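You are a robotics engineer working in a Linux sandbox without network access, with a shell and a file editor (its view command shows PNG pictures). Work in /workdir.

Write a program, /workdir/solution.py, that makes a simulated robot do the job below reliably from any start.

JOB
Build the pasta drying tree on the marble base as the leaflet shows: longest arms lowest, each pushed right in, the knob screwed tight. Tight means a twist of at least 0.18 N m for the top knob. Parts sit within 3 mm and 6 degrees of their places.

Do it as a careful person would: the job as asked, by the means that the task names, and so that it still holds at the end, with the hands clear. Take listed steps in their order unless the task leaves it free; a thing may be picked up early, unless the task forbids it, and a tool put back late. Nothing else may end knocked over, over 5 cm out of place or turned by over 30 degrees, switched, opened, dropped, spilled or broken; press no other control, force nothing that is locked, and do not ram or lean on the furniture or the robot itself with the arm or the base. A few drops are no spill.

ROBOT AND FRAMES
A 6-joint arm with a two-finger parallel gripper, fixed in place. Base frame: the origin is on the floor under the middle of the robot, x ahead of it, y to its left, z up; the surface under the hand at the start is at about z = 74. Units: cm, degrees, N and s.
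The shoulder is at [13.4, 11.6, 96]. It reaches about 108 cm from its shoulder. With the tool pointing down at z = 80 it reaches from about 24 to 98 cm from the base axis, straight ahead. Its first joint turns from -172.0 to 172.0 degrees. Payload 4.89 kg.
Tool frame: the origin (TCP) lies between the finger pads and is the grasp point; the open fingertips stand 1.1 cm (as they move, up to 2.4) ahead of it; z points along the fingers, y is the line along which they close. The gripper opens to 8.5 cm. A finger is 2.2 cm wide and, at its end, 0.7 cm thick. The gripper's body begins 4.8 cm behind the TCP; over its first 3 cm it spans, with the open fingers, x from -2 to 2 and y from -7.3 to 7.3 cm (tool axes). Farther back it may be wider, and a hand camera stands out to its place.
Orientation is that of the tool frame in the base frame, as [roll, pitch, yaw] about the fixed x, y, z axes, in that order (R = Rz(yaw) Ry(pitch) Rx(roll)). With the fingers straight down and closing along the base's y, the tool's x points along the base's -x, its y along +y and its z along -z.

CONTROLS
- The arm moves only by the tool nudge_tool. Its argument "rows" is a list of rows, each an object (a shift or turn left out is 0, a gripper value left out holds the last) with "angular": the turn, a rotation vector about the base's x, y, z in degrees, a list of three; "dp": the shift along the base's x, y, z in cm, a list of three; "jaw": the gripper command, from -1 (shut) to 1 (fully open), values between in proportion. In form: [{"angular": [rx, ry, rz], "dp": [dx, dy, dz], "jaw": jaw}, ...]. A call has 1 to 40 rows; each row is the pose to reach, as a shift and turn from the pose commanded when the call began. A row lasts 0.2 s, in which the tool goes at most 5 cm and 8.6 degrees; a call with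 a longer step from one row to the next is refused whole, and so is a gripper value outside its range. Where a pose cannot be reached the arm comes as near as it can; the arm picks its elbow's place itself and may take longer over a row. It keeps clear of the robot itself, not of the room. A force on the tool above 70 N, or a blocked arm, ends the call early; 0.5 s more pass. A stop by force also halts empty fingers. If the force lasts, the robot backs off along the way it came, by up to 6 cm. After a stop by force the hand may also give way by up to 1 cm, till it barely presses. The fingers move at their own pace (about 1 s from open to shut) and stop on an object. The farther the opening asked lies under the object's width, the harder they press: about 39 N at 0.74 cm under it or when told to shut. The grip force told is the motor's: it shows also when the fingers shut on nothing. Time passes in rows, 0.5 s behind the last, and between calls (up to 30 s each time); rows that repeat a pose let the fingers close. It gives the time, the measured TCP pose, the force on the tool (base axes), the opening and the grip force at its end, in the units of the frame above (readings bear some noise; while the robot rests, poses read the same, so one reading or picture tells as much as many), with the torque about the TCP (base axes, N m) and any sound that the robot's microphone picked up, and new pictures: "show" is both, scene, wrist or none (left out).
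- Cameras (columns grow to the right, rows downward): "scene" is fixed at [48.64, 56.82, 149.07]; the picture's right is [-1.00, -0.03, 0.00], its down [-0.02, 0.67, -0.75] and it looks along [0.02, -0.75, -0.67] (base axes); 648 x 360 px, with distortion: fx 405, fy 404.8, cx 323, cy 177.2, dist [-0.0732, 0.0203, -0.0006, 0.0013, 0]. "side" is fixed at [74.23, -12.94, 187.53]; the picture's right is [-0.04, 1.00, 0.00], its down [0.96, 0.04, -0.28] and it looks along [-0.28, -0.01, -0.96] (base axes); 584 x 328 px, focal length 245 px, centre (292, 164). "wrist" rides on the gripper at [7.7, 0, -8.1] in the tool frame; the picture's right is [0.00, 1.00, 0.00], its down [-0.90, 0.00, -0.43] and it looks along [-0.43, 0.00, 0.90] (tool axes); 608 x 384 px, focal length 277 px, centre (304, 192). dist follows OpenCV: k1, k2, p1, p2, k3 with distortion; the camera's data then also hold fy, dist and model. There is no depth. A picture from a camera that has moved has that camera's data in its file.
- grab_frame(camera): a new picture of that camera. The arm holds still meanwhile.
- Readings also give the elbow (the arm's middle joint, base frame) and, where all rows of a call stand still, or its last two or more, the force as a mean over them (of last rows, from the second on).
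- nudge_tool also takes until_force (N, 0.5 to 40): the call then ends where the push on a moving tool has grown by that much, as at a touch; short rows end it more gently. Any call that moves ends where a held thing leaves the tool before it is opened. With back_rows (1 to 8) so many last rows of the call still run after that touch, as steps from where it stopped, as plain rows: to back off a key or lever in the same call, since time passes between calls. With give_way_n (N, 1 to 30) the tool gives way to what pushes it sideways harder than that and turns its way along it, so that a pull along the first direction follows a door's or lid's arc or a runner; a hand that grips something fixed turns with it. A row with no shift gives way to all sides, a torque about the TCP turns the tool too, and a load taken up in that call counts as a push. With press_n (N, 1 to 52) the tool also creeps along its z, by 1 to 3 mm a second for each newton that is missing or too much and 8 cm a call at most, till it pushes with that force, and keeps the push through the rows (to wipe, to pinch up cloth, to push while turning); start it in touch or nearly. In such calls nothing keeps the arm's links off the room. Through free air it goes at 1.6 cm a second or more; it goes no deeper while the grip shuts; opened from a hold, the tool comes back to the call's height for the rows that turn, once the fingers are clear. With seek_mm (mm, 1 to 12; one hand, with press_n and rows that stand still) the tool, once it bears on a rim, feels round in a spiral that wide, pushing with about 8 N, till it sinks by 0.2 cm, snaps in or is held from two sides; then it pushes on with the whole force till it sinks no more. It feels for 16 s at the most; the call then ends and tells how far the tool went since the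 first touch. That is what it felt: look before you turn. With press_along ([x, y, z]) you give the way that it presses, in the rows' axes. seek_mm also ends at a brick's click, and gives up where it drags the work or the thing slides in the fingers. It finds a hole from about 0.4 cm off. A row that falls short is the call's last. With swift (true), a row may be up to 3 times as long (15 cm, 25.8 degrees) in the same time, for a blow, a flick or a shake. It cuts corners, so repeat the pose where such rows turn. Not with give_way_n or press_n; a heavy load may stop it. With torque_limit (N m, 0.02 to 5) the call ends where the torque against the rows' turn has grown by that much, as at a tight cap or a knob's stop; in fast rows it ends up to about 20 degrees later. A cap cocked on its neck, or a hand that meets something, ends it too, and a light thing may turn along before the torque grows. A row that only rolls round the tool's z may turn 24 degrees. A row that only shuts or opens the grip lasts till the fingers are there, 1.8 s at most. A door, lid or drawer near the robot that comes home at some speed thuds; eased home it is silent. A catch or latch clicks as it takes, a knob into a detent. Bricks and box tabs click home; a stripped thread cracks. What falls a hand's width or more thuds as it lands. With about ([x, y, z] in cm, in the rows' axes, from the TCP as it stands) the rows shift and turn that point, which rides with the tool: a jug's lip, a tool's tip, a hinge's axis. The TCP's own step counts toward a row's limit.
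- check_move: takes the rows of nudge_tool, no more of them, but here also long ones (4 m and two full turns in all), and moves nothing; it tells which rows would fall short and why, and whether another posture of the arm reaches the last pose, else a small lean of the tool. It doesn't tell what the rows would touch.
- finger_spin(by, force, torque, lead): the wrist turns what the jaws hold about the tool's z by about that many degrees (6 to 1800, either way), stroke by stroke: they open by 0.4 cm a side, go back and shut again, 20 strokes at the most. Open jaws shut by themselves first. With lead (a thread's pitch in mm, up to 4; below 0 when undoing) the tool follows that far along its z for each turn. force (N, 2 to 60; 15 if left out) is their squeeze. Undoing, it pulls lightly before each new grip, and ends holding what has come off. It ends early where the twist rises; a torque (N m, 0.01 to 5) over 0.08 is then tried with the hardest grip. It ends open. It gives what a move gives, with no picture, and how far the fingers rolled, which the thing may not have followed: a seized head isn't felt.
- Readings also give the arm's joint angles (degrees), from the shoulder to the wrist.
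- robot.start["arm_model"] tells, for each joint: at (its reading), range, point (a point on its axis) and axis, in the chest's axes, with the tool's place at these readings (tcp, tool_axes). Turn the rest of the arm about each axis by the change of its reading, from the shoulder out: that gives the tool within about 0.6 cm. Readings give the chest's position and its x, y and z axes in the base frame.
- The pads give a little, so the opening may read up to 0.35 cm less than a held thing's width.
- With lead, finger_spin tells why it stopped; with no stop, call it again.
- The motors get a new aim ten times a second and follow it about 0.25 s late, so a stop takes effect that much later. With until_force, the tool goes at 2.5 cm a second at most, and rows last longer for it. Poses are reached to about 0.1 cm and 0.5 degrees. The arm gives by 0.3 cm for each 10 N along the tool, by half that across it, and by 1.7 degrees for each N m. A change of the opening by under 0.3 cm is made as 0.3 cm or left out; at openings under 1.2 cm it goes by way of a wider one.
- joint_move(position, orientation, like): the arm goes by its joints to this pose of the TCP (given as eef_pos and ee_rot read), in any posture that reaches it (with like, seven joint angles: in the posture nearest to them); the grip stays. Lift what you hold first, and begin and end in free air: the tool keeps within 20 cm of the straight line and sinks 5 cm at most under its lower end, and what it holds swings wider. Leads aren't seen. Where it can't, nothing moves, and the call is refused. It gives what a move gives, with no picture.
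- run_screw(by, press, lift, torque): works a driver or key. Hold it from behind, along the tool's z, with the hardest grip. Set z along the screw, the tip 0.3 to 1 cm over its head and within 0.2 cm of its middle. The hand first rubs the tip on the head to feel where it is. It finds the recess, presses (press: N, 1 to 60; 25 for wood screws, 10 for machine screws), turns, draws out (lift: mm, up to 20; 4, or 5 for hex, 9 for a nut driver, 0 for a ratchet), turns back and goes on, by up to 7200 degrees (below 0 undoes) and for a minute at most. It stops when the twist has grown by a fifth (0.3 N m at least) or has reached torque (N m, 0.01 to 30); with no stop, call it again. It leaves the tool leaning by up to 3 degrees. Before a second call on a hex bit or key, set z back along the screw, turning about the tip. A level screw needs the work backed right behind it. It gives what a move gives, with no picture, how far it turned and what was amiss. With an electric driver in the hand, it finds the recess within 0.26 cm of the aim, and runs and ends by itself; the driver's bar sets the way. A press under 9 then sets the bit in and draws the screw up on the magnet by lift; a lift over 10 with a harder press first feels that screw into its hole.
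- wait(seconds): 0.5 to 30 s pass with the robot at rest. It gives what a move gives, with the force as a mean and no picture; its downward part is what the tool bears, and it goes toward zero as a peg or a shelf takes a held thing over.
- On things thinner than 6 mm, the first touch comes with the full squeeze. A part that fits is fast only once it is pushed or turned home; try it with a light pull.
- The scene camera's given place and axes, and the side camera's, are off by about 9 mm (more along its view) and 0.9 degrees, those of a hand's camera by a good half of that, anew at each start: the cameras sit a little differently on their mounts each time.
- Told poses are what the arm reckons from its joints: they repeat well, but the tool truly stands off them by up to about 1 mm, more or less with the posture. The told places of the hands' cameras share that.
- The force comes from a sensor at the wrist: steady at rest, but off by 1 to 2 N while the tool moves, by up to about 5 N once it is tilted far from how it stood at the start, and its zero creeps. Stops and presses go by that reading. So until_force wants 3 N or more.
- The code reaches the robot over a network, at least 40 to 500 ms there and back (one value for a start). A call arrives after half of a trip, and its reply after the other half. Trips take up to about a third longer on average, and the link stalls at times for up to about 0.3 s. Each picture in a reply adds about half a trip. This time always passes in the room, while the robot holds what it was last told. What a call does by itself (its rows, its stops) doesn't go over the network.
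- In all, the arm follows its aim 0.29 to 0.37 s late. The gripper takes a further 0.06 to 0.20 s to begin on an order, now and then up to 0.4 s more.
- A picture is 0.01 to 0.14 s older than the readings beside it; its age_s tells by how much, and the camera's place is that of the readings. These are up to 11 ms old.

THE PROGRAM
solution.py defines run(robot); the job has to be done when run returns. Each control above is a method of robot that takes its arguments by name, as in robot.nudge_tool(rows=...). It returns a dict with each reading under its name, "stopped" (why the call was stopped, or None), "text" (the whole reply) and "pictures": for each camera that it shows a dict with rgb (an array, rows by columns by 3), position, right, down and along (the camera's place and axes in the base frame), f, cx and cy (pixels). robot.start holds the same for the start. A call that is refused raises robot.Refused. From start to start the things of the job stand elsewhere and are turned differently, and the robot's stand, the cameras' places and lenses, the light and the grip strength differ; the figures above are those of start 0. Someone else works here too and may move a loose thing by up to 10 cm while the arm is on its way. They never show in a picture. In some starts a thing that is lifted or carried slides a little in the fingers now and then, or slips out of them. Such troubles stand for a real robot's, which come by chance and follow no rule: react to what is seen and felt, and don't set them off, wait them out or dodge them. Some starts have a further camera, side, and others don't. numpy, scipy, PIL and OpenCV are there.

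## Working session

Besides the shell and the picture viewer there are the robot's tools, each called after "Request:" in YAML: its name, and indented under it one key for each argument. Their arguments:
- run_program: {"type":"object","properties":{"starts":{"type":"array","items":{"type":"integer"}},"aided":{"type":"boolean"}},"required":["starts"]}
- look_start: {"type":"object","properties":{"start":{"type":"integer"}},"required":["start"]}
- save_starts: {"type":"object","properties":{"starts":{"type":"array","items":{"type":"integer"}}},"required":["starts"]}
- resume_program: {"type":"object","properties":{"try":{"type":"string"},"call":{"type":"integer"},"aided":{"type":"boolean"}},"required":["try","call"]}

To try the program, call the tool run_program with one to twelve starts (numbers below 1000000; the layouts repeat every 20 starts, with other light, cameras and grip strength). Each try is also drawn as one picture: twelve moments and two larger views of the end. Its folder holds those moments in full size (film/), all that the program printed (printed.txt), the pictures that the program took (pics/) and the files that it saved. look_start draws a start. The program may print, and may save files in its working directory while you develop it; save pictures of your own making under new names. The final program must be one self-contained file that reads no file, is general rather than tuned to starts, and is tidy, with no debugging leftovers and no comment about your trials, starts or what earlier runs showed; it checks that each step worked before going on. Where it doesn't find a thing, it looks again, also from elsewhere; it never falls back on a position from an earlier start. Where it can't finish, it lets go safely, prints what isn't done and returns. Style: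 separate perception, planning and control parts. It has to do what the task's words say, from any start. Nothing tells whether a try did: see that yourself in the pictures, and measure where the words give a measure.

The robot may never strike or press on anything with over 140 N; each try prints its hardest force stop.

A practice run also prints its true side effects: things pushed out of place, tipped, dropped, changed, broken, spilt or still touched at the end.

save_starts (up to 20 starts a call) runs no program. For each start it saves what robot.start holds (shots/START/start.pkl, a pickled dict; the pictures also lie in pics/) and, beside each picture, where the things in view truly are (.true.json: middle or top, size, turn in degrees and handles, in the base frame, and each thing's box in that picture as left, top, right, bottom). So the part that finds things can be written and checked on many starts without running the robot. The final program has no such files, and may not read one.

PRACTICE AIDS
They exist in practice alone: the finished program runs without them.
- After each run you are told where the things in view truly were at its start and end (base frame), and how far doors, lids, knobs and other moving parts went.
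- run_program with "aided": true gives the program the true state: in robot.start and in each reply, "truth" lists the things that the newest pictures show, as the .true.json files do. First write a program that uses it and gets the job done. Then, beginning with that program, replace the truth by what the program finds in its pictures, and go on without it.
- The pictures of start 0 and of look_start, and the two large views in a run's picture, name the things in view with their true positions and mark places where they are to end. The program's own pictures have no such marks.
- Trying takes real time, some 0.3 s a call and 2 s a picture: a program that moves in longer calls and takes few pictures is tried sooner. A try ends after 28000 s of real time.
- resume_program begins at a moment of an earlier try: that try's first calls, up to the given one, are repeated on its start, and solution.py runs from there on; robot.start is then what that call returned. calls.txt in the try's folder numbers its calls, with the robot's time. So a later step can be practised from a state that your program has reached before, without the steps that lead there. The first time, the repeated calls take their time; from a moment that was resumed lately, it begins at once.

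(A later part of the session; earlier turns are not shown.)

```bash
cd /workdir; cat src/a5_job.py
```

```text
# ======================================================================================
# The job
# ======================================================================================

class Scout:
    """Looks round with the hand camera and finds out where everything is."""

    def __init__(self, arm, scene_camera):
        self.arm = arm
        self.site = None
        self.rounds = 0
        self.rod_in_doubt = False  # whether the rod is to be measured anew even if the marble has stayed
        self.home = shifted(arm.pose, max(TABLE + 40 - arm.pose[2, 3], 0) * UP)
        eye, sight = np.array(scene_camera["position"]), np.array(scene_camera["along"])
        middle = eye + sight * (TABLE - eye[2]) / sight[2]
        self.area = upright(middle, azimuth(middle - SHOULDER))  # the fixed camera is aimed at the table

    def airspace(self, height):
        """The room below this height over the table, where anything may stand."""
        ahead = self.area[:3, 0]
        return Solid(upright(SHOULDER * (1, 1, 0) + 140 * ahead, azimuth(ahead)), (100, 200, TABLE + height))

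    def overview(self, distance, height):
        """Pictures of the whole table, each time from other places. The arm stays above the height."""
        arm, views = self.arm, []
        self.rounds += 1
        arm.jaw = WIDEST
        known, high = self.site.solids() if self.site else [], [self.airspace(height)]
        tilts, yaws = np.arange(-20, 56, 5), np.arange(0, 360, 10)
        side = np.sign(place(inverse(self.area), arm.pose[:3, 3])[1])
        for i, along in enumerate((48, 36, 22, 8, -8, -22, -36, -48)):
            spot = place(self.area, (-8 if i % 2 else 14, side * along + 4 * (self.rounds % 3 - 1), 0))
            poses = viewpoints(spot, distance, yaws, tilts)
            twist = joints_for(poses)[:, 5] + 100 * side * np.sign(along)
            costs = np.abs(np.tile(tilts, len(yaws)) - 17) + 0.15 * np.abs(twist)
            goal = cheapest(poses, costs, arm.balls(), known + high)
            if goal is not None:
                arm.go(goal, known + high if views or not known else known)
                views.append(arm.look())
        return views

    def close_ups(self, shoulder):
        """Pictures of the top of the rod from all round."""
        arm, views = self.arm, []
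        for yaw in azimuth(SHOULDER - shoulder) + np.arange(135, -141, -55):
            goal = cheapest(viewpoints(shoulder, 10, [yaw], [-20], 110), [0], arm.balls(), [self.airspace(29)], -1.5)
            if goal is not None:
                arm.go(goal, [self.airspace(27)])
                views.append(arm.look())
        arm.move(shifted(arm.pose, 4 * UP))
        return views

    def round_the_tree(self):
        """Pictures of the tree from several sides."""
        arm, site, views = self.arm, self.site, []
        arm.jaw = WIDEST
        middle = place(site.rod, -9 * UP)
        turns, tilts = np.arange(-20, 21, 10), np.arange(20, 61, 10)
        costs = np.abs(box_corners(turns, tilts) - (0, 50)).sum(1)
        for yaw in azimuth(middle - SHOULDER) + np.array([-120, -40, 40, 120]):
            goal = cheapest(viewpoints(middle, 32, yaw + turns, tilts), costs, arm.balls(), site.solids(), 2.9)
            if goal is not None:
                arm.go(goal, site.solids())
                views.append(arm.look())
        return views

    def calibrate(self, views):
        """Learns the camera's place and colour cast, until the site is known."""
        if not self.site:
            greys = [warmth(view.smooth[60:230:4, 200:400:4]) for view in views[:8]]
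            self.arm.hand_camera.cast, self.arm.hand_camera.error = float(np.median(greys)), calibrate(views)

    def find_rod(self, marble, views):
        """The rod's frame, or None, from a rough pose of the marble. Adds the pictures that it takes to the views."""
        site = self.site
        if site and not self.rod_in_doubt and marble_has_stayed(site, views):
            return site.rod
        self.rod_in_doubt = False
        if marble is None:
            return None
        if site and PALE_HUB not in site.to_do():  # the top hub hides the rod
            return shifted(site.rod, (fit_marble(marble, views).pose - site.marble.pose)[:3, 3] * (1, 1, 0))
        close = self.close_ups(fit_marble(marble, views).pose[:3, 3] + ROD_SHOULDER * UP)
        views += close
        self.calibrate(views)
        middle = fit_marble(marble, views).pose[:2, 3]
        guess = upright((*middle, TABLE + MARBLE.length / 2 + ROD_SHOULDER), azimuth(site.rod[:3, 0]) if site else 0)
        return fit_rod(guess, close, 0.5, range(-45, 45, 5))

    def find_site(self, views):
        """Finds the table, the leaflet and the rod."""
        top = TopView(list(views), self.area, (60, 85))
        leaflet, rod = find_leaflet(top), self.find_rod(find_marble(top), views)
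        if rod is None or leaflet is None and not self.site:
            raise Trouble("the marble base with its rod, or the leaflet, was not found")
        if not self.site:
            self.site = Site(find_table(top, rod), leaflet, rod)
            self.area = shifted(self.site.table.frame, self.site.table.half[2] * UP)
        self.site.rod, self.site.leaflet = rod, self.site.leaflet if leaflet is None else leaflet

    def take_stock(self, views, thorough):
        """Finds the racks and the loose parts, if thorough also fallen ones. Returns whether all parts are there."""
        site, kinds = self.site, self.site.to_do()
        top = TopView(views, self.area, np.add(site.table.half[:2], 4), site.screens())
        allowed = top.within(Solid(self.area, site.table.half), -1.0)
        site.loose = find_parts(top, kinds, allowed, site.loose)
        if thorough:
            site.loose = find_fallen(top, kinds, allowed, site.loose)
        site.racks = find_racks(top, site.loose, allowed)
        return len(site.loose) == len(kinds)

    def explore(self):
        """Finds everything anew, with a second, closer round of pictures if a part is missing."""
        if not self.rounds:
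            self.arm.move(self.home)
        views = self.overview(50, 29)
        self.calibrate(views)
        self.find_site(views)
        if not self.take_stock(views, thorough=False):
            self.take_stock(views + self.overview(36, 13), thorough=True)


class Builder:
    """Builds the tree step by step."""

    PATIENCE = 8  # setbacks in a row, without a part built in between
    TIGHT = 0.26  # N m
    WINDING = 1500  # the degrees that the knob needs at least to come down on the stack
    # Where a hole is felt for, round by round: above and beside a measured socket, and in rings round the stud.
    SOCKET_SPOTS = ([(0.07, 0), (0.23, 0), (-0.1, 0), (0.07, 0.17), (0.07, -0.17), (-0.27, 0)],
                    [(0.07, 0), (0.39, 0), (0.23, 0.16), (0.23, -0.16), (-0.12, 0.16), (-0.12, -0.16), (0.55, 0),
                     (0.39, 0.16), (0.39, -0.16), (-0.44, 0), (0.7, 0)])
    STUD_SPOTS = [[(0, 0), *(radius * heading(np.arange(0, 360, step))[:, :2])]
                  for radius, step in ((0.15, 60), (0.3, 30))]

    def __init__(self, robot):
        self.arm = Arm(robot)
        self.scout = Scout(self.arm, robot.start["pictures"]["scene"])
        self.wound, self.tight = 0.0, False  # how far the knob has been turned, and whether it is tight
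        self.doubtful = []  # built arms that could be neither seen nor felt to be right in

    @property
    def site(self):
        return self.scout.site

    def go(self, goal):
        self.arm.go(goal, self.site.solids())

    def look_from(self, tools):
        views = []
        for tool in tools:
            self.go(tool)
            views.append(self.arm.look())
        return views

    # ---- Taking and leaving parts ----

    def locate(self, part, hover):
        """The present pose of a loose part; one that lies or has fallen is also looked at from the side."""
        arm, site = self.arm, self.site
        arm.jaw = jaw_gap(part.kind)
        asides = np.array([hover @ pose((0, side, -1)) for side in (5, -5)])
        aside = cheapest(asides, -asides[:, 2, 3], hand_balls(arm.jaw), site.solids())
        views = self.look_from([hover] if aside is None or part.stands and not part.has_fallen else [aside, hover])
        found = fit_resting(part, views, site.screens(), (10, 6, 4, 2, 2), askew=len(views) > 1)
        if found.outer < 0.6 or not looks_right(Part(part.kind, found.pose), views, site.screens()):
            site.loose.remove(part)
            raise Trouble(f"the {part.kind.name} is not where it was")
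        return found.pose

    def close_on(self, part, tool):
        """Comes in from the pose where the part was looked at, and grips it."""
        arm = self.arm
        arm.move(backed(tool, HOVER / 2))
        if arm.feel(tool, 0.5, 7):
            if offset(tool, arm.pose)[2] < -0.3:
                arm.move(backed(tool, HOVER))
                raise Trouble(f"the fingers met something on their way to the {part.kind.name}")
            arm.move(backed(arm.pose, 0.1))
        arm.grip(part)

    def take(self, plan, replan):
        """Looks at the part from close by, grips it and lifts it. Returns the plan that it came to."""
        arm, part = self.arm, plan.part
        for _ in range(6):
            seen = self.locate(part, backed(plan.pick @ plan.grip, HOVER))
            change, had_fallen = offset(part.pose, seen), part.has_fallen
            plan.pick, part.pose = seen @ inverse(part.pose) @ plan.pick, seen
            if (np.linalg.norm(change[:3]) > 0.8 or np.linalg.norm(change[3:]) > 4 or part.has_fallen > had_fallen
                    or not passable(pick_path(plan.pick @ plan.grip), part.kind, self.site.solids(part))):
                plan = replan(part)
                if plan is None:
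                    break
                continue
            try:
                self.close_on(Part(part.kind, plan.pick), plan.pick @ plan.grip)
                arm.move(shifted(arm.pose, 2 * UP), shifted(arm.pose, LIFT * UP), step=1.5)
            except Slipped:
                continue
            self.site.loose.remove(part)
            return plan
        raise Trouble(f"the {part.kind.name} could not be picked up")

    def measure_held(self, views):
        held = self.arm.held
        seen = fit_held(held.kind, held.pose, views)
        if seen is None:
            raise Trouble(f"the {held.kind.name} has swung round in the fingers")
        held.pose = seen

    def check_room(self, path, solids):
        if not passable(path, self.arm.held.kind, solids):
            raise Trouble(f"there is no room with the {self.arm.held.kind.name} as it sits in the hand")

    def put_down(self, spot):
        """Lowers the held part onto a spot below it, and lets go where it comes to rest."""
        arm, kind = self.arm, self.arm.held.kind
        spot = min(like_poses(kind, spot, 3), key=lambda each: np.linalg.norm(offset(arm.load, each)[3:]))
        rest = arm.tool_for(spot)
        self.check_room(pick_path(rest), self.site.solids())
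        arm.move(shifted(rest, (arm.pose - rest)[2, 3] * UP))
        if not arm.feel(shifted(rest, 1.2 * UP), 0.5, 7):
            arm.feel(shifted(rest, -0.1 * UP), 0.12, 4)
        self.site.loose.append(Part(kind, spot))
        arm.release(kind)

    def put_away(self):
        """Leaves whatever is in the hand on a free spot of the table. It comes from high up, as it may dangle."""
        arm = self.arm
        for spot in places_to_leave(self.site, arm.held, arm.pose) if arm.held else ():
            with suppress(Trouble):
                self.go(shifted(arm.tool_for(spot), (LIFT + arm.held.kind.length) * UP))
                self.put_down(spot)
            if not arm.held:
                return
        if arm.held:
            raise Trouble(f"no place was found for the {arm.held.kind.name}")

    def bring_within_reach(self):
        """Moves the parts that could not be taken straight to their seats when their turn comes."""
        site, arm, moved = self.site, self.arm, []
        for _ in range(8):
            for part, planner in moves_ahead(site, arm.pose, moved):
                plan = planner(part)
                if plan:
                    spot = self.take(plan, planner).put
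                    self.measure_held(self.look_from([shifted(arm.tool_for(spot), LIFT * UP)]))
                    self.put_down(spot)
                    moved.append(site.loose[-1])
                    break
            else:
                return

    def find_hole(self, aim, axes, depth, spots):
        """Feels for a hole with the held part: at these spots, and close round any where it begins to go in.

        The axes' z is the way in. Returns what the part lacks to the aim once it is in, else None."""
        def tool(spot, gap):
            return arm.tool_for(shifted(aim, axes @ (*spot, -gap)))

        def push(spot, before):
            touched, lack = arm.feel(tool(spot, -0.8), 0.1, 3), (aim - arm.load)[:3, 3] @ axes[:, 2]
            merely_rubbed = touched and 0.1 < lack < before - 0.15
            return push(spot, lack) if merely_rubbed else (touched, lack)

        arm, spots, gap, least = self.arm, list(spots), depth + 1.0, depth - 0.15
        while spots:
            spot = spots.pop(0)
            arm.move(tool(spot, gap))
            touched, lack = push(spot, depth)
            if touched and lack < 0.35:
                return lack
            gap = max(lack, depth) + 0.4
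            arm.move(tool(spot, gap), step=0.5)
            if not touched:
                break
            if lack < least:
                spots[:0], least = spot + 0.1 * heading([0, 180, 90, 270])[:, :2], lack - 0.1
        arm.move(tool((0, 0), depth + STAND_OFF))
        return None

    # ---- Sleeves, hubs and the knob. A seat is a pose in the rod's frame. ----

    def height_over(self, seat):
        return (self.arm.load - self.site.rod @ seat)[2, 3]

    def over_stud(self, seat):
        """Measures the rod and the held part against each other, and sets the part over the stud."""
        site, arm = self.site, self.arm
        views = self.look_from(rod_lookouts(site.rod, arm.tool_for(site.rod @ seat)))
        self.measure_held(views)
        rod = fit_rod(site.rod, views, 0.5, held=arm.held.solid(0.1))
        if rod is None:
            raise Trouble("the rod is not where it was")
        site.rod = rod
        self.check_room(put_path(arm.held.kind, rod, rod @ seat, inverse(arm.held.pose)), site.solids())
        above = arm.tool_for(entry(arm.held.kind, rod, rod @ seat, STAND_OFF))
        arm.move(climb(arm.pose, above), above, above)

    def onto_rod(self, seat):
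        """Lowers the held sleeve or hub until it is past the rod's shoulder; it feels round if it has to."""
        arm = self.arm
        for _ in range(3):
            self.over_stud(seat)
            start = arm.pose
            deep = shifted(start, -(STAND_OFF + STUD.length + 0.75) * UP)
            if arm.feel(shifted(deep, -0.6 * UP), 0.1, 4) and arm.pose[2, 3] > deep[2, 3]:
                arm.seek(12)
            if arm.pose[2, 3] < deep[2, 3] + 0.15:
                return
            arm.move(shifted(arm.pose, (start[2, 3] + 1.0 - arm.pose[2, 3]) * UP), step=0.5)
        self.scout.rod_in_doubt = True
        raise Trouble(f"the {arm.held.kind.name} does not go onto the rod")

    def slide_down(self, seat):
        """Lowers the held sleeve or hub down the rod. Returns whether it is felt to land about at its seat."""
        arm = self.arm
        self.onto_rod(seat)
        if self.height_over(seat) > 0.8:
            arm.feel(shifted(arm.pose, (0.6 - self.height_over(seat)) * UP), 0.5, 22)
        landed = arm.feel(shifted(arm.pose, (-1.6 - self.height_over(seat)) * UP), 0.1, 10)
        return landed and -1.1 < self.height_over(seat) < 0.55  # the camera can hardly tell how deep the grip is

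    def thread(self, seat):
        """Builds in the held sleeve or hub."""
        site, arm, kind = self.site, self.arm, self.arm.held.kind
        lookout = backed(arm.tool_for(site.rod @ seat), HOVER)
        try:
            felt = self.slide_down(seat)
            arm.release(kind)
        except Slipped:  # it may have slid home by itself
            felt = False
            arm.set_jaw(jaw_gap(kind))
        found = fit_on_rod(site, Part(kind, seat), self.look_from([lookout]))
        change = offset(site.rod @ seat, found.pose)
        seen = found.outer > 0.4 and abs(change[2]) < 0.3
        if not (felt or seen):
            raise Trouble(f"the {kind.name} does not sit where it belongs")
        turned = change[5] if seen else 0.0
        play = np.clip(turned, -HUB_PLAY, HUB_PLAY)
        site.rod = site.rod @ upright(0, turned - play)  # beyond its play, a hub turns only with the rod
        site.built.append(Part(kind, seat @ upright(0, play)))

    def set_knob(self, seat):
        """Sets the held knob on the stud, and keeps hold of it."""
        site = self.site
        for spots in self.STUD_SPOTS:
            self.over_stud(seat)
            aim = entry(KNOB, site.rod, site.rod @ seat, -KNOB_MOUTH)
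            if self.find_hole(aim, leaning(0, 0), KNOB_MOUTH, spots) is not None:
                site.built.append(Part(KNOB, seat))
                self.wound = 0.0
                return
        raise Trouble("the knob does not go onto the stud")

    def return_to_knob(self, knob):
        site, arm = self.site, self.arm
        tool = shifted(site.rod @ knob.pose @ grip_at(KNOB, 0), 0.3 * UP)
        arm.jaw = jaw_gap(KNOB)
        self.go(backed(tool, HOVER))
        self.close_on(site.in_room(knob), tool)

    def wind(self):
        """Screws the knob down. If it binds too soon, its thread has caught askew: it is undone and begun again."""
        arm = self.arm
        try:
            for _ in range(8):
                rolled, binds = arm.spin(1800, self.TIGHT)
                self.wound += rolled
                self.tight = binds and self.wound > self.WINDING
                if self.tight:
                    return
                if binds:
                    self.wound = max(self.wound - arm.spin(-self.wound - 90, 1.0)[0], 0.0)
            raise Trouble("the knob does not get tight")
        finally:
            arm.release(KNOB)

    def tighten(self):
        """Tightens the knob that sits on the stud; one that has come off counts as loose again."""
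        knob, = self.site.built_in("knob")
        try:
            if not self.arm.held:
                self.return_to_knob(knob)
            self.wind()
        except Slipped:
            self.site.built.remove(knob)
            raise

    # ---- Arms ----

    def measure_socket(self, seat):
        """Measures the held arm and the hub. Returns the seat as it is seen, at the height that the stack gives it."""
        site, arm, kind = self.site, self.arm, self.arm.held.kind
        hub, views = site.hub_for(kind), self.look_from(socket_lookouts(site, site.rod @ seat, arm.held))
        self.measure_held(views)
        found = fit_hub(site, hub, views, [Part(kind, view.tool @ arm.held.pose).solid(0.1) for view in views])
        if found.outer > 0.5:
            return levelled(inverse(site.rod) @ found.pose @ inverse(hub.pose) @ seat, seat[2, 3])
        if marble_has_stayed(site, views):
            return seat
        raise Trouble(f"the {hub.kind.name} is not where it was")

    def push_in(self, seat):
        """Sets the held arm into its socket."""
        site, arm, kind = self.site, self.arm, self.arm.held.kind
        for spots in self.SOCKET_SPOTS:
            part = Part(kind, self.measure_socket(seat))
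            aim = site.rod @ part.pose
            self.check_room(put_path(kind, site.rod, aim, inverse(arm.held.pose)), site.solids())
            self.go(arm.tool_for(entry(kind, site.rod, aim, STAND_OFF)))
            lack = self.find_hole(aim, lying(0, azimuth(aim[:3, 2]))[:3, :3], SOCKET_DEPTH, spots)
            if lack is not None:
                site.built.append(part)
                arm.release(kind)
                self.push_home(part, [arm.look()], 0.2, felt=-0.25 < lack < 0.12)
                return
        raise Trouble(f"the {kind.name} does not go into its socket")

    def seen_lack(self, part, views):
        """What a built arm lacks to its seat in these pictures, or None if it isn't seen. Notes the way it points."""
        site = self.site
        found = fit_in_socket(site, part, views)
        if not found.support[FLANK] > 0.4:
            return None
        ends = [place(frame, -part.kind.length / 2 * UP) for frame in (inverse(site.rod) @ found.pose, part.pose)]
        part.pose = upright(0, azimuth(ends[0]) - azimuth(ends[1])) @ part.pose
        return -offset(site.rod @ part.pose, found.pose)[2]

    def push_on(self, part, grip, lack):
        """Takes hold of a built arm, lifts it level so that it cannot bind, and pushes. Returns how far it went."""
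        site, arm, kind = self.site, self.arm, part.kind
        seat = site.rod @ part.pose
        hanging = sagging(kind, seat, lack)
        arm.jaw = REGRIP_GAP
        self.go(backed(hanging @ grip, HOVER))
        try:
            self.close_on(Part(kind, hanging), hanging @ grip)
        except Slipped:
            site.built.remove(part)
            raise Trouble(f"the {kind.name} is not in its socket") from None
        try:
            arm.move(arm.tool_for(backed(seat, lack + 0.1)), step=0.2)
            arm.feel(arm.tool_for(backed(seat, -1.0)), 0.1, 3)
            return lack + offset(seat, arm.load)[2]
        finally:
            arm.release(kind)

    def push_home(self, part, views, slack, felt=True):
        """Returns whether a built arm is right in. It is pushed on until it is seen so, or goes no farther."""
        for _ in range(3):
            lack = self.seen_lack(part, views)
            if felt and lack is not None and lack < slack:
                return True
            lack = np.clip(lack or 0, 0, 1.5)
            grip = plan_regrip(self.site, part, lack)
            if grip is None:
                break
            if self.push_on(part, grip, lack) < 0.15:
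                return True
            views, felt = [self.arm.look()], True
        return False

    def inspect(self):
        """Looks the finished tree over."""
        self.doubtful = self.site.built_in("arm")
        views = self.scout.round_the_tree()
        self.doubtful = [part for part in self.doubtful if not self.push_home(part, views, 0.28)]

    # ---- The whole ----

    def step(self, kind):
        """Fetches a part of this kind and builds it in."""
        site, arm = self.site, self.arm
        parts = next_choice(site, kind)
        plan = parts and plan_part(site, parts, arm.pose)
        if not plan:
            raise Trouble(f"no {kind.name} was found within reach")
        plan = self.take(plan, lambda seen: plan_part(site, [seen], arm.pose))
        build_in = self.push_in if kind in ARMS else self.set_knob if kind is KNOB else self.thread
        build_in(inverse(site.rod) @ plan.put)

    def to_do(self):
        return self.site.to_do() if self.site else LEAFLET_STEPS

    def carry_on(self):
        """Looks round, and does all that is left to do."""
        self.put_away()
        self.scout.explore()
        self.bring_within_reach()
        while self.to_do():
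            self.step(self.to_do()[0])
        if not self.tight:
            self.tighten()
        self.inspect()

    def build(self):
        setbacks = []
        while setbacks.count(len(self.to_do())) < self.PATIENCE:
            try:
                self.carry_on()
                break
            except (Trouble, ValueError) as trouble:
                print(f"Setback: {trouble}.")
                setbacks.append(len(self.to_do()))
        if self.site:
            with suppress(Trouble):
                self.put_away()
            with suppress(Trouble):
                self.go(self.scout.home)

    def left_undone(self):
        return ([f"a {kind.name} is not built in" for kind in self.to_do()]
                + [f"a {part.kind.name} may not be right in" for part in self.doubtful]
                + ["the knob is not tight"] * (not self.tight))


def run(robot):
    builder = Builder(robot)
    builder.build()
    undone = builder.left_undone()
    print("Not done: " + "; ".join(undone) + "." if undone else "The tree is built and its knob is tight.")
```

```bash
cd /workdir; ls runs/041_start1065/pics | grep png | tail -n 52 | tr '\n' ' '; cat t51.py; cat src/a3b_grasp.py
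```

```text
359_wrist.png 361_wrist.png 363_wrist.png 370_wrist.png 372_wrist.png 378_wrist.png 380_wrist.png 382_wrist.png 388_wrist.png 390_wrist.png 397_wrist.png 399_wrist.png 401_wrist.png 407_wrist.png 409_wrist.png 416_wrist.png 418_wrist.png 420_wrist.png 426_wrist.png 428_wrist.png 434_wrist.png 444_wrist.png 446_wrist.png 449_wrist.png 451_wrist.png 453_wrist.png 455_wrist.png 458_wrist.png 460_wrist.png 462_wrist.png 464_wrist.png 467_wrist.png 475_wrist.png 478_wrist.png 480_wrist.png 482_wrist.png 484_wrist.png 487_wrist.png 489_wrist.png 491_wrist.png 494_wrist.png 496_wrist.png 498_wrist.png 500_wrist.png 502_wrist.png 505_wrist.png 507_wrist.png 509_wrist.png 511_wrist.png 514_wrist.png 516_wrist.png 522_wrist.png from lg import *
r=sys.argv[1];L=getlog(r)
ims=[cv2.cvtColor(L[int(i)][2]['pictures']['wrist']['rgb'],cv2.COLOR_RGB2BGR) for i in sys.argv[2:]]
while len(ims)%2: ims.append(ims[0]*0)
cv2.imwrite('v/a.png',np.vstack([np.hstack(ims[i:i+2]) for i in range(0,len(ims),2)]))

# ---- Where things are, and where they belong ----

class Site:
    """The table and what is on it. Parts that are built in keep their poses in the rod's frame."""

    def __init__(self, table, leaflet, rod):
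        self.table, self.leaflet, self.rod = table, leaflet, rod
        self.loose, self.racks, self.built = [], [], []

    @property
    def marble(self):
        return Part(MARBLE, self.rod @ pose(-ROD_SHOULDER * UP))

    def in_room(self, part):
        return Part(part.kind, self.rod @ part.pose)

    def tree(self, without=None):
        """The marble, the rod and the built parts, but for one, as solids."""
        top = STUD.length
        rod = Solid(self.rod @ pose((top - ROD_SHOULDER) / 2 * UP), (0.71 * ROD_WIDTH, (top + ROD_SHOULDER) / 2))
        return [self.marble.solid(), rod] + [self.in_room(part).solid() for part in self.built if part is not without]

    def solids(self, without=None):
        """All that the arm has to keep clear of, but for one part and the rack that it lies in."""
        deep, wide, _ = self.table.half
        top = self.table.frame @ pose(self.table.half[2] * UP)
        room = [Solid(top @ pose(-10 * UP), (300, 300, 10)), Solid(top @ pose((deep + 104, 0, 0)), (100, 300, 28))]
        room += [Solid(top @ pose((0, side * (wide + 106), 0)), (300, 100, 16)) for side in (1, -1)]
        raised = without and without.centre[2] > TABLE + without.kind.radius + 0.2
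        racks = [rack for rack in self.racks if not raised or rack.distance(without.centre) > 1.0]
        loose = [part.solid() for part in self.loose if part is not without]
        return room + leaflet_solids(self.leaflet, 0.7) + racks + loose + self.tree(without)

    def screens(self):
        """What may hide a loose part."""
        return leaflet_solids(self.leaflet, 0.3) + [Solid(each.frame, np.add(each.half, 0.3)) for each in self.tree()]

    def to_do(self):
        """The kinds of the parts that are not built in yet, in the leaflet's order."""
        kinds = list(LEAFLET_STEPS)
        for part in self.built:
            kinds.remove(part.kind)
        return kinds

    def built_in(self, family):
        return [part for part in self.built if part.kind.family == family]

    def hub_for(self, kind):
        """The hub that takes the arms of this kind."""
        return self.built_in("hub")[ARMS.index(kind)]

    def seats(self, kind):
        """The poses in the rod's frame at which the next part of this kind may go."""
        if kind not in ARMS:
            stacked = sum(part.kind.length for part in self.built if part.kind not in ARMS)
            return [pose((MARBLE.length / 2 + stacked + kind.length / 2 - ROD_SHOULDER) * UP)]
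        hub = self.hub_for(kind)
        reach = hub.kind.radius - SOCKET_DEPTH + kind.length / 2
        seats = [hub.pose @ lying(reach * heading(yaw), yaw + 180) for yaw in hub.kind.sockets]
        return [seat for seat in seats if all(np.linalg.norm(part.centre - seat[:3, 3]) > 3 for part in self.built)]


# ---- Grasps ----

HOVER, LIFT, STAND_OFF = 7.0, 6.0, 1.5
REGRIP_GAP = 3.6  # the opening with which the fingers pass an arm that is built in


def jaw_gap(kind):
    """The opening with which the fingers pass a part."""
    return 2.3 if kind in ARMS else 2 * kind.radius + 2.0


def pinch(kind, tilt, lowest):
    """The tool's pose with its pads on the z axis, tilted this far from straight down, and reaching this low."""
    tip, (cos, sin, _) = fingertip(2 * kind.radius), heading(tilt)
    return pose(((1 - tip) * sin, 0, lowest + tip * cos + 1.1 * abs(sin)), leaning(0, tilt))


def grip_at(kind, tilt, shallow=False):
    """The tool's pose in the frame of a part that it holds. A shallow grip keeps it off what the part lies on."""
    slant = abs(heading(tilt)[1])
    if kind in ARMS:
        return inverse(lying(0, 0)) @ pinch(kind, tilt, -0.33 if shallow else -0.65 - 0.4 * slant)
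    lowest = {LONG_SLEEVE: -1.0, KNOB: -0.8 - 0.6 * slant}.get(kind, 0.35 - kind.length / 2)
    return backed(pinch(kind, tilt, lowest), 0.4 * shallow)


def tilts(kind, staging):
    """The tilts with which a part may be held, with their costs."""
    if staging:
        return {tilt: abs(tilt - 30) / 30 for tilt in range(-44, 61, 4)}
    if kind in ARMS:
        return {45: 0.0, 33: 0.4, 55: 0.8, 22: 1.2, 11: 2.4, 0: 3.6}
    return {0: 0.0} if kind is KNOB else {60: 0.0, 53: 0.4, 45: 1.2, 30: 2.4, 15: 3.0, 0: 3.0}


def spins(step):
    return [upright(0, yaw) for yaw in range(0, 360, step)]


def like_poses(kind, frame, step):
    """The poses, step degrees apart, that are as good as this one for a part of this kind."""
    ends = [frame] if kind is KNOB else [frame, frame @ pose(0, turn(180, 0, 0))]
    return [end @ each for end in ends for each in spins(step)]


def carrying(held):
    """The hand and the part in it as balls in the tool frame."""
    kind = held.kind
    levels = np.linspace(-0.5, 0.5, int(kind.length / kind.radius) + 1) * max(kind.length - kind.radius, 0)
    centres = place(held.pose, levels[:, None] * UP)
    return np.r_[hand_balls(2 * kind.radius), np.c_[centres, np.full(len(centres), 1.1 * kind.radius)]]


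# ---- Paths of the tool ----

def pick_path(tool):
    """The tool's poses from where it looks at a part to where it has lifted it."""
    return [backed(tool, HOVER), backed(tool, HOVER / 2), backed(tool, 1.5), tool, shifted(tool, 2 * UP),
            shifted(tool, LIFT * UP)]


def rod_lookouts(rod, tool):
    """Two poses beside the rod from which the camera sees its top past the part; tool is the pose at the seat."""
    yaw = azimuth(tool[:3, 0] + tool[:3, 2])
    rise = max(rod[2, 3] - 1.0 - tool[2, 3], 1.5)
    return [shifted(tool, rise * UP - 6.0 * heading(yaw) + side * heading(yaw + 90)) for side in (4.0, -4.0)]


def climb(beside, above):
    """The corner of the way from a pose beside the rod to one above it."""
    return shifted(above, 0.6 * (beside - above)[:3, 3] * (1, 1, 0))


def entry(kind, rod, seat, gap):
    """The part's pose when it lacks this gap to the mouth of its socket, or to the top of the stud."""
    if kind in ARMS:
        return backed(seat, SOCKET_DEPTH + gap)
    return shifted(seat, (rod[2, 3] + STUD.length + gap + kind.length / 2 - seat[2, 3]) * UP)


def put_path(kind, rod, seat, grip):
    """The tool's poses from where it measures to where it has left the part."""
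    first, last = entry(kind, rod, seat, STAND_OFF) @ grip, seat @ grip
    lookouts = [] if kind in ARMS else rod_lookouts(rod, last)
    corner = [climb(lookouts[-1], first)] if lookouts else []
    halfway = shifted(last, (first - last)[:3, 3] / 2)
    return lookouts + corner + [first, halfway, last, backed(last, 3), backed(last, HOVER)]


def socket_lookouts(site, seat, held):
    """Two tool poses near a socket: one at which the held arm's tip stands out, and one that shows the socket."""
    half, axis, aside = held.kind.length / 2, seat[:3, 2], np.cross(UP, seat[:3, 2])
    moves = box_corners((1.5, 3, 5, 7, 9), (0, 2.5, -2.5, 4, -4, 6, -6), (0, 2, 5), (0, 12, 24))
    frames = np.array([pose(seat[:3, 3] - (SOCKET_DEPTH + gap) * axis + side * aside + rise * UP,
                            turn(*-tilt * aside) @ seat[:3, :3]) for gap, side, rise, tilt in moves])
    tools, detours = frames @ inverse(held.pose), np.linalg.norm(moves * (1, 1, 1, 0.25), axis=1)
    cameras = tools @ CAMERA_MOUNT
    tips, tails, eyes = frames[:, :3] @ (0, 0, half, 1), frames[:, :3] @ (0, 0, -half, 1), cameras[:, :3, 3]

    sight = tips + np.linspace(0, 45, 90)[:, None, None] * unit(tips - eyes)
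    wood = site.tree()[1:] + site.racks + [part.solid() for part in site.loose] + leaflet_solids(site.leaflet, 0)
    to_wood, to_marble, to_table = (np.min([solid.distance(sight).min(0) for solid in solids], 0)
                                    for solids in (wood, site.tree()[:1], [site.table]))
    tip_costs = 30 * ramp(to_wood, 1.6, 0.3) + 10 * ramp(to_marble, 2.0, 0.3) + 15 * (to_table > 0)

    mouth = place(seat, (half - SOCKET_DEPTH) * UP)
    x, y, z = np.einsum("nij,pni->jpn", cameras[:, :3, :3], np.array([[mouth], [mouth + 3.5 * axis]]) - eyes)
    off_centre = np.maximum(np.abs(x) / 1.0, np.abs(y) / 0.62) / np.maximum(z, 0.1)
    sight = mouth + np.linspace(0, 1, 30)[:, None] * (eyes - mouth)[:, None]
    socket_costs = (30 * ramp(off_centre.max(0), 0.8, 1.1) + 20 * ramp(unit(mouth - eyes) @ axis, 0.45, 0.15)
                    + 20 * ramp(segment_distance(sight, tails, tips).min(1), 1.1, 0.5))
    balls, solids = carrying(held), site.solids()
    found = [cheapest(tools, costs + detours, balls, solids, 1.0) for costs in (tip_costs, socket_costs)]
    return [tools[0] if each is None else each for each in found]


def path_costs(paths, balls, solids):
    """What speaks against each path of tool poses, infinite where it can't be taken; and its first posture."""
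    paths = np.array(paths)
    joints = joints_for(paths.reshape(-1, 4, 4)).reshape(*paths.shape[:2], 6)
    room = joint_room(joints).min(1)
    able = (room > 0) & (np.abs(np.diff(joints, axis=1)).max((1, 2)) < 60) & (paths[:, 0, 2, 2] < -0.3)
    costs = np.full(len(paths), np.inf)
    if able.any():
        least = gaps(joints[able].reshape(-1, 6), balls, solids).reshape(-1, able.sum(), paths.shape[1]).min(2)
        cramped = 3 * (ramp(least, 2.0, 0.0) ** 2).sum(0) + 3 * ramp(room[able], 14, 0) ** 2
        costs[able] = np.where(least.min(0) > 0.1, cramped, np.inf)
    return costs, joints[:, 0]


def passable(path, kind, solids):
    """Whether a planned path can still be taken, now that it has been corrected by what was measured."""
    joints = joints_for(path)
    return joint_room(joints).min() > -3 and clearance(joints, hand_balls(jaw_gap(kind)), solids).min() > -0.3


# ---- Choosing how to bring a part to its place ----

@dataclass
class Plan:
    part: Part
    pick: np.ndarray  # the one of the part's like poses that the grip refers to
    grip: np.ndarray
    put: np.ndarray
    cost: float


def ways_in(site, kind, grip):
    """The poses at which a part that is held this way may be built in, with their costs and first postures."""
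    rolls = np.arange(-60, 61, 15)
    turns = [upright(0, roll) for roll in rolls] if kind in ARMS else spins(90 if kind.sockets else 10)
    seats = [site.rod @ seat @ each for seat in site.seats(kind) for each in turns]
    paths = [put_path(kind, site.rod, seat, grip) for seat in seats]
    costs, joints = path_costs(paths, hand_balls(jaw_gap(kind)), site.solids())
    if kind in ARMS:
        costs += np.resize(np.abs(rolls) / 25, len(seats))
    return seats, costs, joints


def ways_to(site, part, frames, grip):
    """Those frames in which a resting part can be taken or left with this grip, with costs and first postures."""
    frames = [frame for frame in frames if abs((frame @ grip)[2, 1]) < 0.1 and (frame @ grip)[2, 2] < -0.3]
    paths = np.reshape([pick_path(frame @ grip) for frame in frames], (-1, 6, 4, 4))
    return frames, *path_costs(paths, hand_balls(jaw_gap(part.kind)), site.solids(part))


def plan_part(site, parts, tool, spot=None):
    """The best way to bring one of these like parts to its seat, or to this spot on the table; None if there's none."""
    kind, staging, now, best = parts[0].kind, spot is not None, joints_for([tool])[0], None
    step = 3 if staging else 90 if kind.sockets else 10
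    for (tilt, cost), yaw in product(tilts(kind, staging).items(), range(0, 90, 10) if step == 90 else [0]):
        known = {}
        for part in parts:
            shallow = part.has_fallen or staging and kind.family != "sleeve"
            grip = upright(0, yaw) @ grip_at(kind, tilt, shallow)
            picks, costs, joints = ways_to(site, part, like_poses(kind, part.pose, step), grip)
            if not np.isfinite(costs).any():
                continue
            if shallow not in known:
                known[shallow] = (ways_to(site, part, like_poses(kind, spot, step), grip) if staging
                                  else ways_in(site, kind, grip))
            puts, put_costs, put_joints = known[shallow]
            total = ((cost + costs + effort(now, joints) / 250)[:, None] + put_costs
                     + effort(joints[:, None], put_joints) / 250)
            total -= 2 * (len(parts) > 1) * ramp(np.hypot(*(part.centre - site.rod[:3, 3])[:2]), 32, 18)
            if np.isfinite(total).any() and np.nanmin(total) < (best.cost if best else np.inf):
                pick, put = np.unravel_index(np.nanargmin(total), total.shape)
                best = Plan(part, picks[pick], grip, puts[put], total[pick, put])
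    return best


def plan_regrip(site, part, lack):
    """The grip with which an arm that hangs in its socket can be pushed on; None if it is out of reach."""
    kind, seat = part.kind, site.rod @ part.pose
    choices = list(product(tilts(kind, False).items(), range(-60, 61, 15)))
    grips = [upright(0, roll) @ grip_at(kind, tilt) for (tilt, _), roll in choices]
    frames = [sagging(kind, seat, lack), backed(seat, lack + 0.1), seat]
    paths = [[backed(frame @ grip, back) for frame in frames for back in (HOVER, HOVER / 2, 0)] for grip in grips]
    costs = path_costs(paths, hand_balls(REGRIP_GAP), site.solids(part))[0]
    costs += [cost + abs(roll) / 25 for (_, cost), roll in choices]
    return grips[costs.argmin()] if np.isfinite(costs).any() else None


def awkward(plan):
    """Whether the part is better put down somewhere else first. The knob comes last and has one grip only."""
    return not plan or plan.cost > (3.0 if plan.part.kind is KNOB else 10.0)


def next_choice(site, kind):
    """The loose parts of a kind to choose from: any arm, else the farthest, as the growing tree gets in the way."""
    parts = [part for part in site.loose if part.kind is kind]
    return parts if kind in ARMS else sorted(parts, key=lambda part: np.linalg.norm(part.centre - SHOULDER))[-1:]


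def rehearse(site, tool):
    """Goes through the steps that are left. Yields each part that is hard to reach, and the site as it is by then."""
    later = Site(site.table, site.leaflet, site.rod)
    later.loose, later.racks, later.built = list(site.loose), site.racks, list(site.built)
    for kind in site.to_do():
        parts = next_choice(later, kind)
        plan = parts and plan_part(later, parts, tool)
        if parts and awkward(plan):
            yield plan.part if plan else parts[0], later
        if parts:
            later.loose.remove(plan.part if plan else parts[0])
        later.built.append(Part(kind, inverse(later.rod) @ plan.put if plan else later.seats(kind)[0]))


def free_spots(site, part):
    """Poses, well apart, at which the part may rest on the table; the handiest first."""
    kind, (deep, wide, half) = part.kind, site.table.half
    lies = kind in ARMS
    grid = box_corners(np.arange(-deep, deep, 2), np.arange(-wide, wide, 2), [half], range(0, 180, 30) if lies else [0])
    spots, yaws = place(site.table.frame, grid[:, :3]), grid[:, 3]
    axes = spots + lies * kind.length * np.linspace(-0.5, 0.5, 7)[:, None, None] * heading(yaws)
    room = np.min([solid.distance(axes + UP).min(0) for solid in site.solids(part)[1:] + site.racks], 0) - kind.radius
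    to_edge = ((deep, wide) - np.abs(place(inverse(site.table.frame), axes)[..., :2])).min((0, 2))
    costs = (np.abs(np.hypot(*(spots - SHOULDER)[:, :2].T) - 62) / 10 + np.linalg.norm(spots - part.centre, axis=1) / 60
             + 4 * ramp(np.hypot(*(spots - site.rod[:3, 3])[:, :2].T), 30, 15) + 4 * ramp(room, 9, 3)
             + 2 * ramp(to_edge, 10, 5) + lies * np.abs(wrap(yaws - azimuth((spots - SHOULDER).T) - 40, 180)) / 60)
    costs[(room < 3) | (to_edge < 5)] = np.inf
    while np.isfinite(costs).any():
        spot, yaw = spots[costs.argmin()], yaws[costs.argmin()]
        yield lying(spot + kind.radius * UP, yaw) if lies else upright(spot + kind.length / 2 * UP)
        costs[np.linalg.norm(spots - spot, axis=1) < 5] = np.inf


def plan_staging(site, part, later, tool):
    """A way to put a part on a free spot of the table where it is easier to reach later; None if there's none."""
    def later_cost(resting):
        plan = plan_part(later, [resting], tool)
        return plan.cost if plan else np.inf

    limit = later_cost(part) - 1.5
    spots = ((cost + 0.15 * rank, spot) for rank, spot in enumerate(free_spots(site, part))
             for cost in [later_cost(Part(part.kind, spot))] if cost < limit)
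    ranked = sorted(islice(spots, 10), key=lambda each: each[0])
    return next(filter(None, (plan_part(site, [part], tool, spot) for _, spot in ranked)), None)


def plan_rescue(site, part):
    """A way to take a part with any grip that there is room for, and to leave it as it is on a free spot."""
    kind, axis = part.kind, part.pose[:3, 2]
    alongs = np.linspace(-1, 1, 7) * (kind.length / 2 - 1.2) if kind.slender else [0]
    by_its_ends = kind in (SHORT_SLEEVE, KNOB)
    choices = [(upright(part.centre + along * axis, yaw) @ pinch(kind, tilt, -0.33 if kind in ARMS else -0.7),
                abs(tilt - 20) / 30 + abs(along) / 5 + 2 * skew * np.sqrt(1 - skew ** 2) + skew)
               for yaw, tilt, along in product(range(0, 360, 5), range(-40, 71, 10), alongs)
               for skew in [abs(heading(yaw + 90) @ axis)] if skew < 0.35 or skew > 0.9 and by_its_ends]
    tools, costs = zip(*choices)
    costs = path_costs([pick_path(tool) for tool in tools], hand_balls(jaw_gap(kind)), site.solids(part))[0] + costs
    if not np.isfinite(costs).any():
        return None
    grip = inverse(part.pose) @ tools[costs.argmin()]
    height = TABLE + 0.2 + kind.radius * np.hypot(*axis[:2]) + kind.length / 2 * abs(axis[2])
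    for spot in free_spots(site, part):
        frames = [pose((*spot[:2, 3], height)) @ each @ pose(0, part.pose[:3, :3]) for each in spins(10)]
        frames, put_costs, _ = ways_to(site, part, frames, grip)
        if np.isfinite(put_costs).any():
            return Plan(part, part.pose, grip, frames[put_costs.argmin()], costs.min())
    return None


def moves_ahead(site, tool, moved):
    """Yields the parts that are better moved before their turn, each with the function that plans its move.

    One that has just been moved goes on only to a spot that is known to be better."""
    for part, later in rehearse(site, tool):
        yield part, partial(plan_staging, site, later=later, tool=tool)
        if not plan_part(later, [part], tool):
            for each in sorted(site.loose, key=lambda each: np.linalg.norm(each.centre - part.centre)):
                if each not in moved and (each is part or each.has_fallen and each.solid().distance(part.centre) < 6):
                    yield each, partial(plan_rescue, site)


def places_to_leave(site, held, tool):
    """Poses at which the held part can be left on the table; for an arm, with room for the fingertips below it."""
    part = Part(held.kind, tool @ held.pose)
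    for spot in free_spots(site, part):
        frames = like_poses(part.kind, shifted(spot, 0.6 * (part.kind in ARMS) * UP), 3)
        frames, costs, _ = ways_to(site, part, frames, inverse(held.pose))
        if np.isfinite(costs).any():
            yield frames[costs.argmin()]
```

```bash
cd /workdir; cat src/a4_control.py src/a1_things.py
```

```text
# ======================================================================================
# Control: moves, the gripper and pictures.
# ======================================================================================

class Arm:
    """Drives the robot, and keeps track of where its tool is and what it holds."""

    def __init__(self, robot):
        self.robot = robot
        self.reply = robot.start
        self.pose = self.measured()  # as commanded
        self.readings = 1  # on how many readings that pose rests
        self.jaw = WIDEST
        self.held = None  # the part in the hand, with its pose in the tool frame
        self.hand_camera = HandCamera()

    def measured(self):
        return pose(self.reply["eef_pos"], Rotation.from_euler("xyz", self.reply["ee_rot"], degrees=True).as_matrix())

    @property
    def opening(self):
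        return self.reply["grip_width"]

    @property
    def stopped(self):
        return self.reply["stopped"] or ""

    @property
    def load(self):
        """The pose of the held part."""
        return self.pose @ self.held.pose

    def tool_for(self, frame):
        """The tool's pose that brings the held part to this pose."""
        return frame @ inverse(self.held.pose)

    def balls(self):
        return carrying(self.held) if self.held else np.r_[hand_balls(self.opening), hand_balls(self.jaw)]

    def resume(self):
        """Takes up the pose at which the robot has ended a call by itself."""
        self.pose, self.readings = self.measured(), 1

    def call(self, control, **arguments):
        try:
            self.reply = control(**arguments)
        except self.robot.Refused as refusal:
            raise Trouble(f"the robot refused a call: {refusal}") from refusal

    def send(self, poses, **options):
        """Runs one row for each pose. Returns whether the move ended early, which only its options may allow."""
        while poses:
            rows = []
            for each in poses[:40]:
                swing = turn_vector(each[:3, :3] @ self.pose[:3, :3].T)
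                if np.linalg.norm(swing) > 165:
                    break
                rows.append({"dp": (each - self.pose)[:3, 3].tolist(), "angular": swing.tolist(),
                             "jaw": float(np.clip(2 * self.jaw / WIDEST - 1, -1, 1))})
            self.call(self.robot.nudge_tool, rows=rows, **options)
            self.pose, poses = poses[len(rows) - 1], poses[len(rows):]
            miss = offset(self.pose, self.measured())
            early = self.stopped or np.linalg.norm(miss[:3]) > 1.0 or np.linalg.norm(miss[3:]) > 3.0
            if early:
                self.resume()
            self.check_grip()
            if early and not options:
                raise Trouble(self.stopped or "the arm fell short of its aim")
            if early:
                return True
        return False

    def move(self, *goals, step=3.0, **options):
        """Goes straight from goal to goal, by at most step for each row."""
        if joint_room(joints_for(goals)).min() < -5:
            raise Trouble("the pose is out of reach")
        poses, last = [], self.pose
        for goal in goals:
            change = offset(last, goal)
            count = int(max(np.linalg.norm(change[:3]) / step, np.linalg.norm(change[3:]) / 6.0)) + 1
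            poses += [nudged(last, change * (i + 1) / count) for i in range(count)]
            last = goal
        return self.send(poses, **options)

    def feel(self, goal, step, force):
        """Goes straight toward the goal until the force has grown by this much. Returns whether it has."""
        way = unit((goal - self.pose)[:3, 3] + 1e-9)
        touched = self.move(goal, step=step, until_force=force)
        if "on the row's line" in self.stopped:
            self.pose = shifted(goal, way * ((self.pose - goal)[:3, 3] @ way))
        return touched

    def go(self, goal, solids):
        """Takes the tool to a pose by a way that is clear of the solids, with a short halt at each corner."""
        corners, poses = route(self.pose, goal, self.balls(), solids), [self.pose]
        for start, end in zip(corners, corners[1:]):
            if np.abs(end - start).max() < 0.01:
                continue
            way = forward(sweep(start, end, 0.4))[0]
            for here, onward in zip(way, way[1:]):
                change = offset(poses[-1], onward)
                if np.linalg.norm(change[:3]) > 4.8 or np.linalg.norm(change[3:]) > 8.3:
                    poses.append(here)
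            poses += [way[-1]] * 2
        self.send(poses[1:])

    def seek(self, force):
        """Feels round for a hole straight below, and pushes what is held into it."""
        self.send([self.pose] * 2, press_n=force, press_along=[0, 0, -1], seek_mm=2)
        self.resume()

    def spin(self, degrees, torque):
        """Screws what lies between the fingers. Returns how far they rolled, and whether the torque was reached."""
        self.held = None
        self.call(self.robot.finger_spin, by=degrees, force=20, torque=torque, lead=THREAD_PITCH * np.sign(degrees))
        self.resume()
        self.jaw = self.opening
        if self.opening < KNOB.radius:
            raise Slipped("the knob is not between the fingers")
        return abs(self.reply["fingers rolled"]), "torque asked" in self.stopped

    def set_jaw(self, opening):
        self.jaw = opening
        self.send([self.pose])

    def grip(self, part):
        """Shuts the fingers on a part, whose pose is given in the room. They bring it to the middle between them."""
        self.set_jaw(0.0)
        tool = nudged(self.pose, offset(self.pose, self.measured()) * (1, 0, 1, 0, 1, 0))
        self.held = Part(part.kind, inverse(tool) @ part.pose)
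        try:
            self.check_grip(0.82 if part.kind in ARMS else 0.65)
        except Slipped:
            self.release(part.kind)
            raise

    def check_grip(self, least=0.65):
        """The opening has to match the held part: at least this share of its width, at most about its diagonal."""
        if self.held:
            kind = self.held.kind
            share = self.opening / (2 * kind.radius)
            if "left the tool" in self.stopped or not least < share < (1.25 if kind.slender else 1.6):
                self.held = None
                raise Slipped(f"the {kind.name} is not in the hand")

    def release(self, kind):
        """Opens the fingers and draws them back from a part of this kind."""
        self.held = None
        self.set_jaw(jaw_gap(kind))
        self.move(backed(self.pose, 2), backed(self.pose, HOVER), step=1.5)

    def look(self):
        """A picture from the hand camera, once the arm has settled. It also keeps the commanded pose from drifting."""
        self.call(self.robot.nudge_tool, rows=[{}], show="wrist")
        view = View(self.reply["pictures"]["wrist"], self.hand_camera, self.opening)
        self.readings = min(self.readings + 1, 8)
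        self.pose = nudged(self.pose, offset(self.pose, view.tool) / self.readings)
        self.check_grip()
        return view

# ======================================================================================
# Things: the robot's hand and the parts of the kit.
# ======================================================================================

TABLE, TABLE_DEPTH, TABLE_WIDTH = 74.0, 55.0, 120.0
WIDEST = 8.53
CAMERA_MOUNT = pose([7.69, 0.0, -8.11], turn(0, -25.5, 0) @ turn(0, 0, 90))


def fingertip(opening):
    """How far the fingertips stand ahead of the TCP."""
    return 1.1 + np.sqrt(5.7 ** 2 - (opening / 2 - 0.6) ** 2) - 4.37


@dataclass(frozen=True, eq=False)
class Kind:
    """A turned shape about the z axis, with its origin in its middle."""
    name: str
    family: str
    profile: np.ndarray  # (radius, z) from bottom to top
    dark: bool = False

    @property
    def length(self):
        return 2 * self.profile[-1, 1]

    @property
    def radius(self):
        return self.profile[:, 0].max()

    @property
    def slender(self):
        return self.length > 5 * self.radius

    @property
    def sockets(self):
        """The azimuths of a hub's sockets; the faces of its square bore lie at 0, 90, ..."""
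        return [yaw + 45 * self.dark for yaw in range(0, 360, 90) if self.family == "hub"]


def mirrored(length, *end):
    """The profile of a shape with two like ends, each given as (radius, distance from the end)."""
    half = np.array(end) - (0, length / 2)
    return np.r_[half, half[::-1] * (1, -1)]


SLEEVE_END = (1.5, 0), (1.5, 0.5), (1.2, 1.4)
LONG_SLEEVE = Kind("long sleeve", "sleeve", mirrored(10.0, *SLEEVE_END))
SHORT_SLEEVE = Kind("short sleeve", "sleeve", mirrored(3.6, *SLEEVE_END))
PALE_HUB = Kind("pale hub", "hub", mirrored(2.4, (2.65, 0), (2.8, 0.15)))
DARK_HUB = Kind("dark hub", "hub", PALE_HUB.profile, dark=True)
ARMS = LONG_ARM, MEDIUM_ARM, SHORT_ARM = [Kind(f"{size} arm", "arm", mirrored(length, (0.35, 0), (0.5, 0.15)))
                                          for size, length in (("long", 16.0), ("medium", 13.0), ("short", 10.0))]
KNOB = Kind("knob", "knob", np.array([(1.15, -2.02), (1.15, -0.57), (1.7, 0.03), (1.7, 0.93), (1.18, 1.53),
                                      (0.05, 2.02)]), dark=True)
STUD = Kind("stud", "base", np.array([(0.3, -0.69), (0.3, 0.5), (0.25, 0.62), (0.15, 0.69)]))
MARBLE = Kind("marble base", "base", mirrored(2.4, (8.3, 0), (8.5, 0.2)))

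LEAFLET_STEPS = ([LONG_SLEEVE, PALE_HUB] + [LONG_ARM] * 4 + [SHORT_SLEEVE, DARK_HUB] + [MEDIUM_ARM] * 4
                 + [SHORT_SLEEVE, PALE_HUB] + [SHORT_ARM] * 4 + [KNOB])

SQUARE_BORE, ROUND_BORE, SOCKET_WIDTH, SOCKET_DEPTH = 0.86, 1.2, 1.05, 2.0
KNOB_MOUTH = 0.69  # how deep the stud goes into the knob before the thread takes
DROOP = 3.0  # of an arm in its socket
HUB_PLAY = 1.0  # how far a hub may turn on the rod, either way
ROD_WIDTH, THREAD_PITCH = 0.8, 1.0  # the pitch in mm
ROD_SHOULDER = 25.5  # above the middle of the marble
RACK_HEIGHT = 2.09  # of an arm's axis above the table
LEAFLET_WIDTH, LEAFLET_HEIGHT, LEAFLET_DEPTH = 42.0, 26.7, 13.0


@dataclass
class Solid:
    """A box (three half sizes) or a cylinder along z (radius and half length)."""
    frame: np.ndarray
    half: tuple

    def distance(self, points):
        local = np.abs((points - self.frame[:3, 3]) @ self.frame[:3, :3])
        if len(self.half) == 2:
            local = np.stack([np.hypot(local[..., 0], local[..., 1]), local[..., 2]], -1)
        over = local - self.half
        return np.linalg.norm(np.maximum(over, 0), axis=-1) + np.minimum(over.max(-1), 0)

    def hides(self, points, eye):
        """Which points lie in or behind the solid, as seen from the eye."""
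        start, way = place(inverse(self.frame), eye), (points - eye) @ self.frame[:3, :3] + 1e-9
        half = np.array(self.half)[[-len(self.half), 1 if len(self.half) == 3 else 0, -1]]
        one, other = (half - start) / way, (-half - start) / way
        enters, leaves = np.minimum(one, other).max(-1), np.maximum(one, other).min(-1)
        if len(self.half) == 2:
            square = dot(way[..., :2], way[..., :2])
            middle = -(way[..., :2] @ start[:2]) / square
            root = np.sqrt(np.maximum(middle ** 2 - (start[:2] @ start[:2] - half[0] ** 2) / square, 0))
            enters, leaves = np.maximum(enters, middle - root), np.minimum(leaves, middle + root)
        return np.maximum(enters, 0) < np.minimum(leaves, 1)


@dataclass(eq=False)
class Part:
    kind: Kind
    pose: np.ndarray

    @property
    def centre(self):
        return self.pose[:3, 3]

    @property
    def stands(self):
        return abs(self.pose[2, 2]) > 0.997

    @property
    def has_fallen(self):
        """Whether it rests otherwise than it was laid out."""
        if self.kind in ARMS:
            return abs(self.centre[2] - TABLE - RACK_HEIGHT) > 0.15
        return abs(self.centre[2] - TABLE - self.kind.length / 2) > 0.4 or not self.stands

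    def solid(self, margin=0.0):
        return Solid(self.pose, (self.kind.radius + margin, self.kind.length / 2 + margin))


def leaflet_solids(frame, margin):
    """The leaning sheet and the prop behind it; the frame lies mid on its lower edge, x toward the prop."""
    lean = np.degrees(np.arctan2(LEAFLET_DEPTH, LEAFLET_HEIGHT))
    sheet = frame @ pose([LEAFLET_DEPTH / 2, 0, LEAFLET_HEIGHT / 2], turn(0, lean, 0))
    half = np.array([0.2, LEAFLET_WIDTH / 2, np.hypot(LEAFLET_DEPTH, LEAFLET_HEIGHT) / 2])
    return [Solid(sheet, half + margin), Solid(sheet @ pose([6, 0, -3]), half + (6, 0, -3) + margin),
            Solid(frame @ pose([10, 0, 0]), half * (0, 1, 0) + (10, 0, 0.5) + margin)]
```

```bash
cd /workdir; python - <<'E'
import cv2,numpy as np
ids=[426,428,434,444,446,449,451,453,455,458,460,462,464,467,475]
ims=[cv2.resize(cv2.imread(f'runs/041_start1065/pics/{i}_wrist.png'),(456,288)) for i in ids]
for im,i in zip(ims,ids): cv2.putText(im,str(i),(4,16),0,0.6,(0,255,0),2)
cv2.imwrite('v/a.png',np.vstack([np.hstack(ims[i:i+3]) for i in range(0,15,3)]))
ids=[496,498,500,502,505,507,509,511,514,516,522,522]
ims=[cv2.resize(cv2.imread(f'runs/041_start1065/pics/{i}_wrist.png'),(456,288)) for i in ids]
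for im,i in zip(ims,ids): cv2.putText(im,str(i),(4,16),0,0.6,(0,255,0),2)
cv2.imwrite('v/b.png',np.vstack([np.hstack(ims[i:i+3]) for i in range(0,12,3)]))
E
cat runs/041_start1065/pics/522_wrist.json | head -c 600
```

```text
{"position": [48.2, -61.93, 94.79], "right": [-0.088, 0.9961, -0.0027], "down": [0.9663, 0.0848, -0.2434], "along": [-0.2422, -0.024, -0.9699], "f": 276.9, "cx": 304.0, "cy": 192.0, "age_s": 0.021}
```

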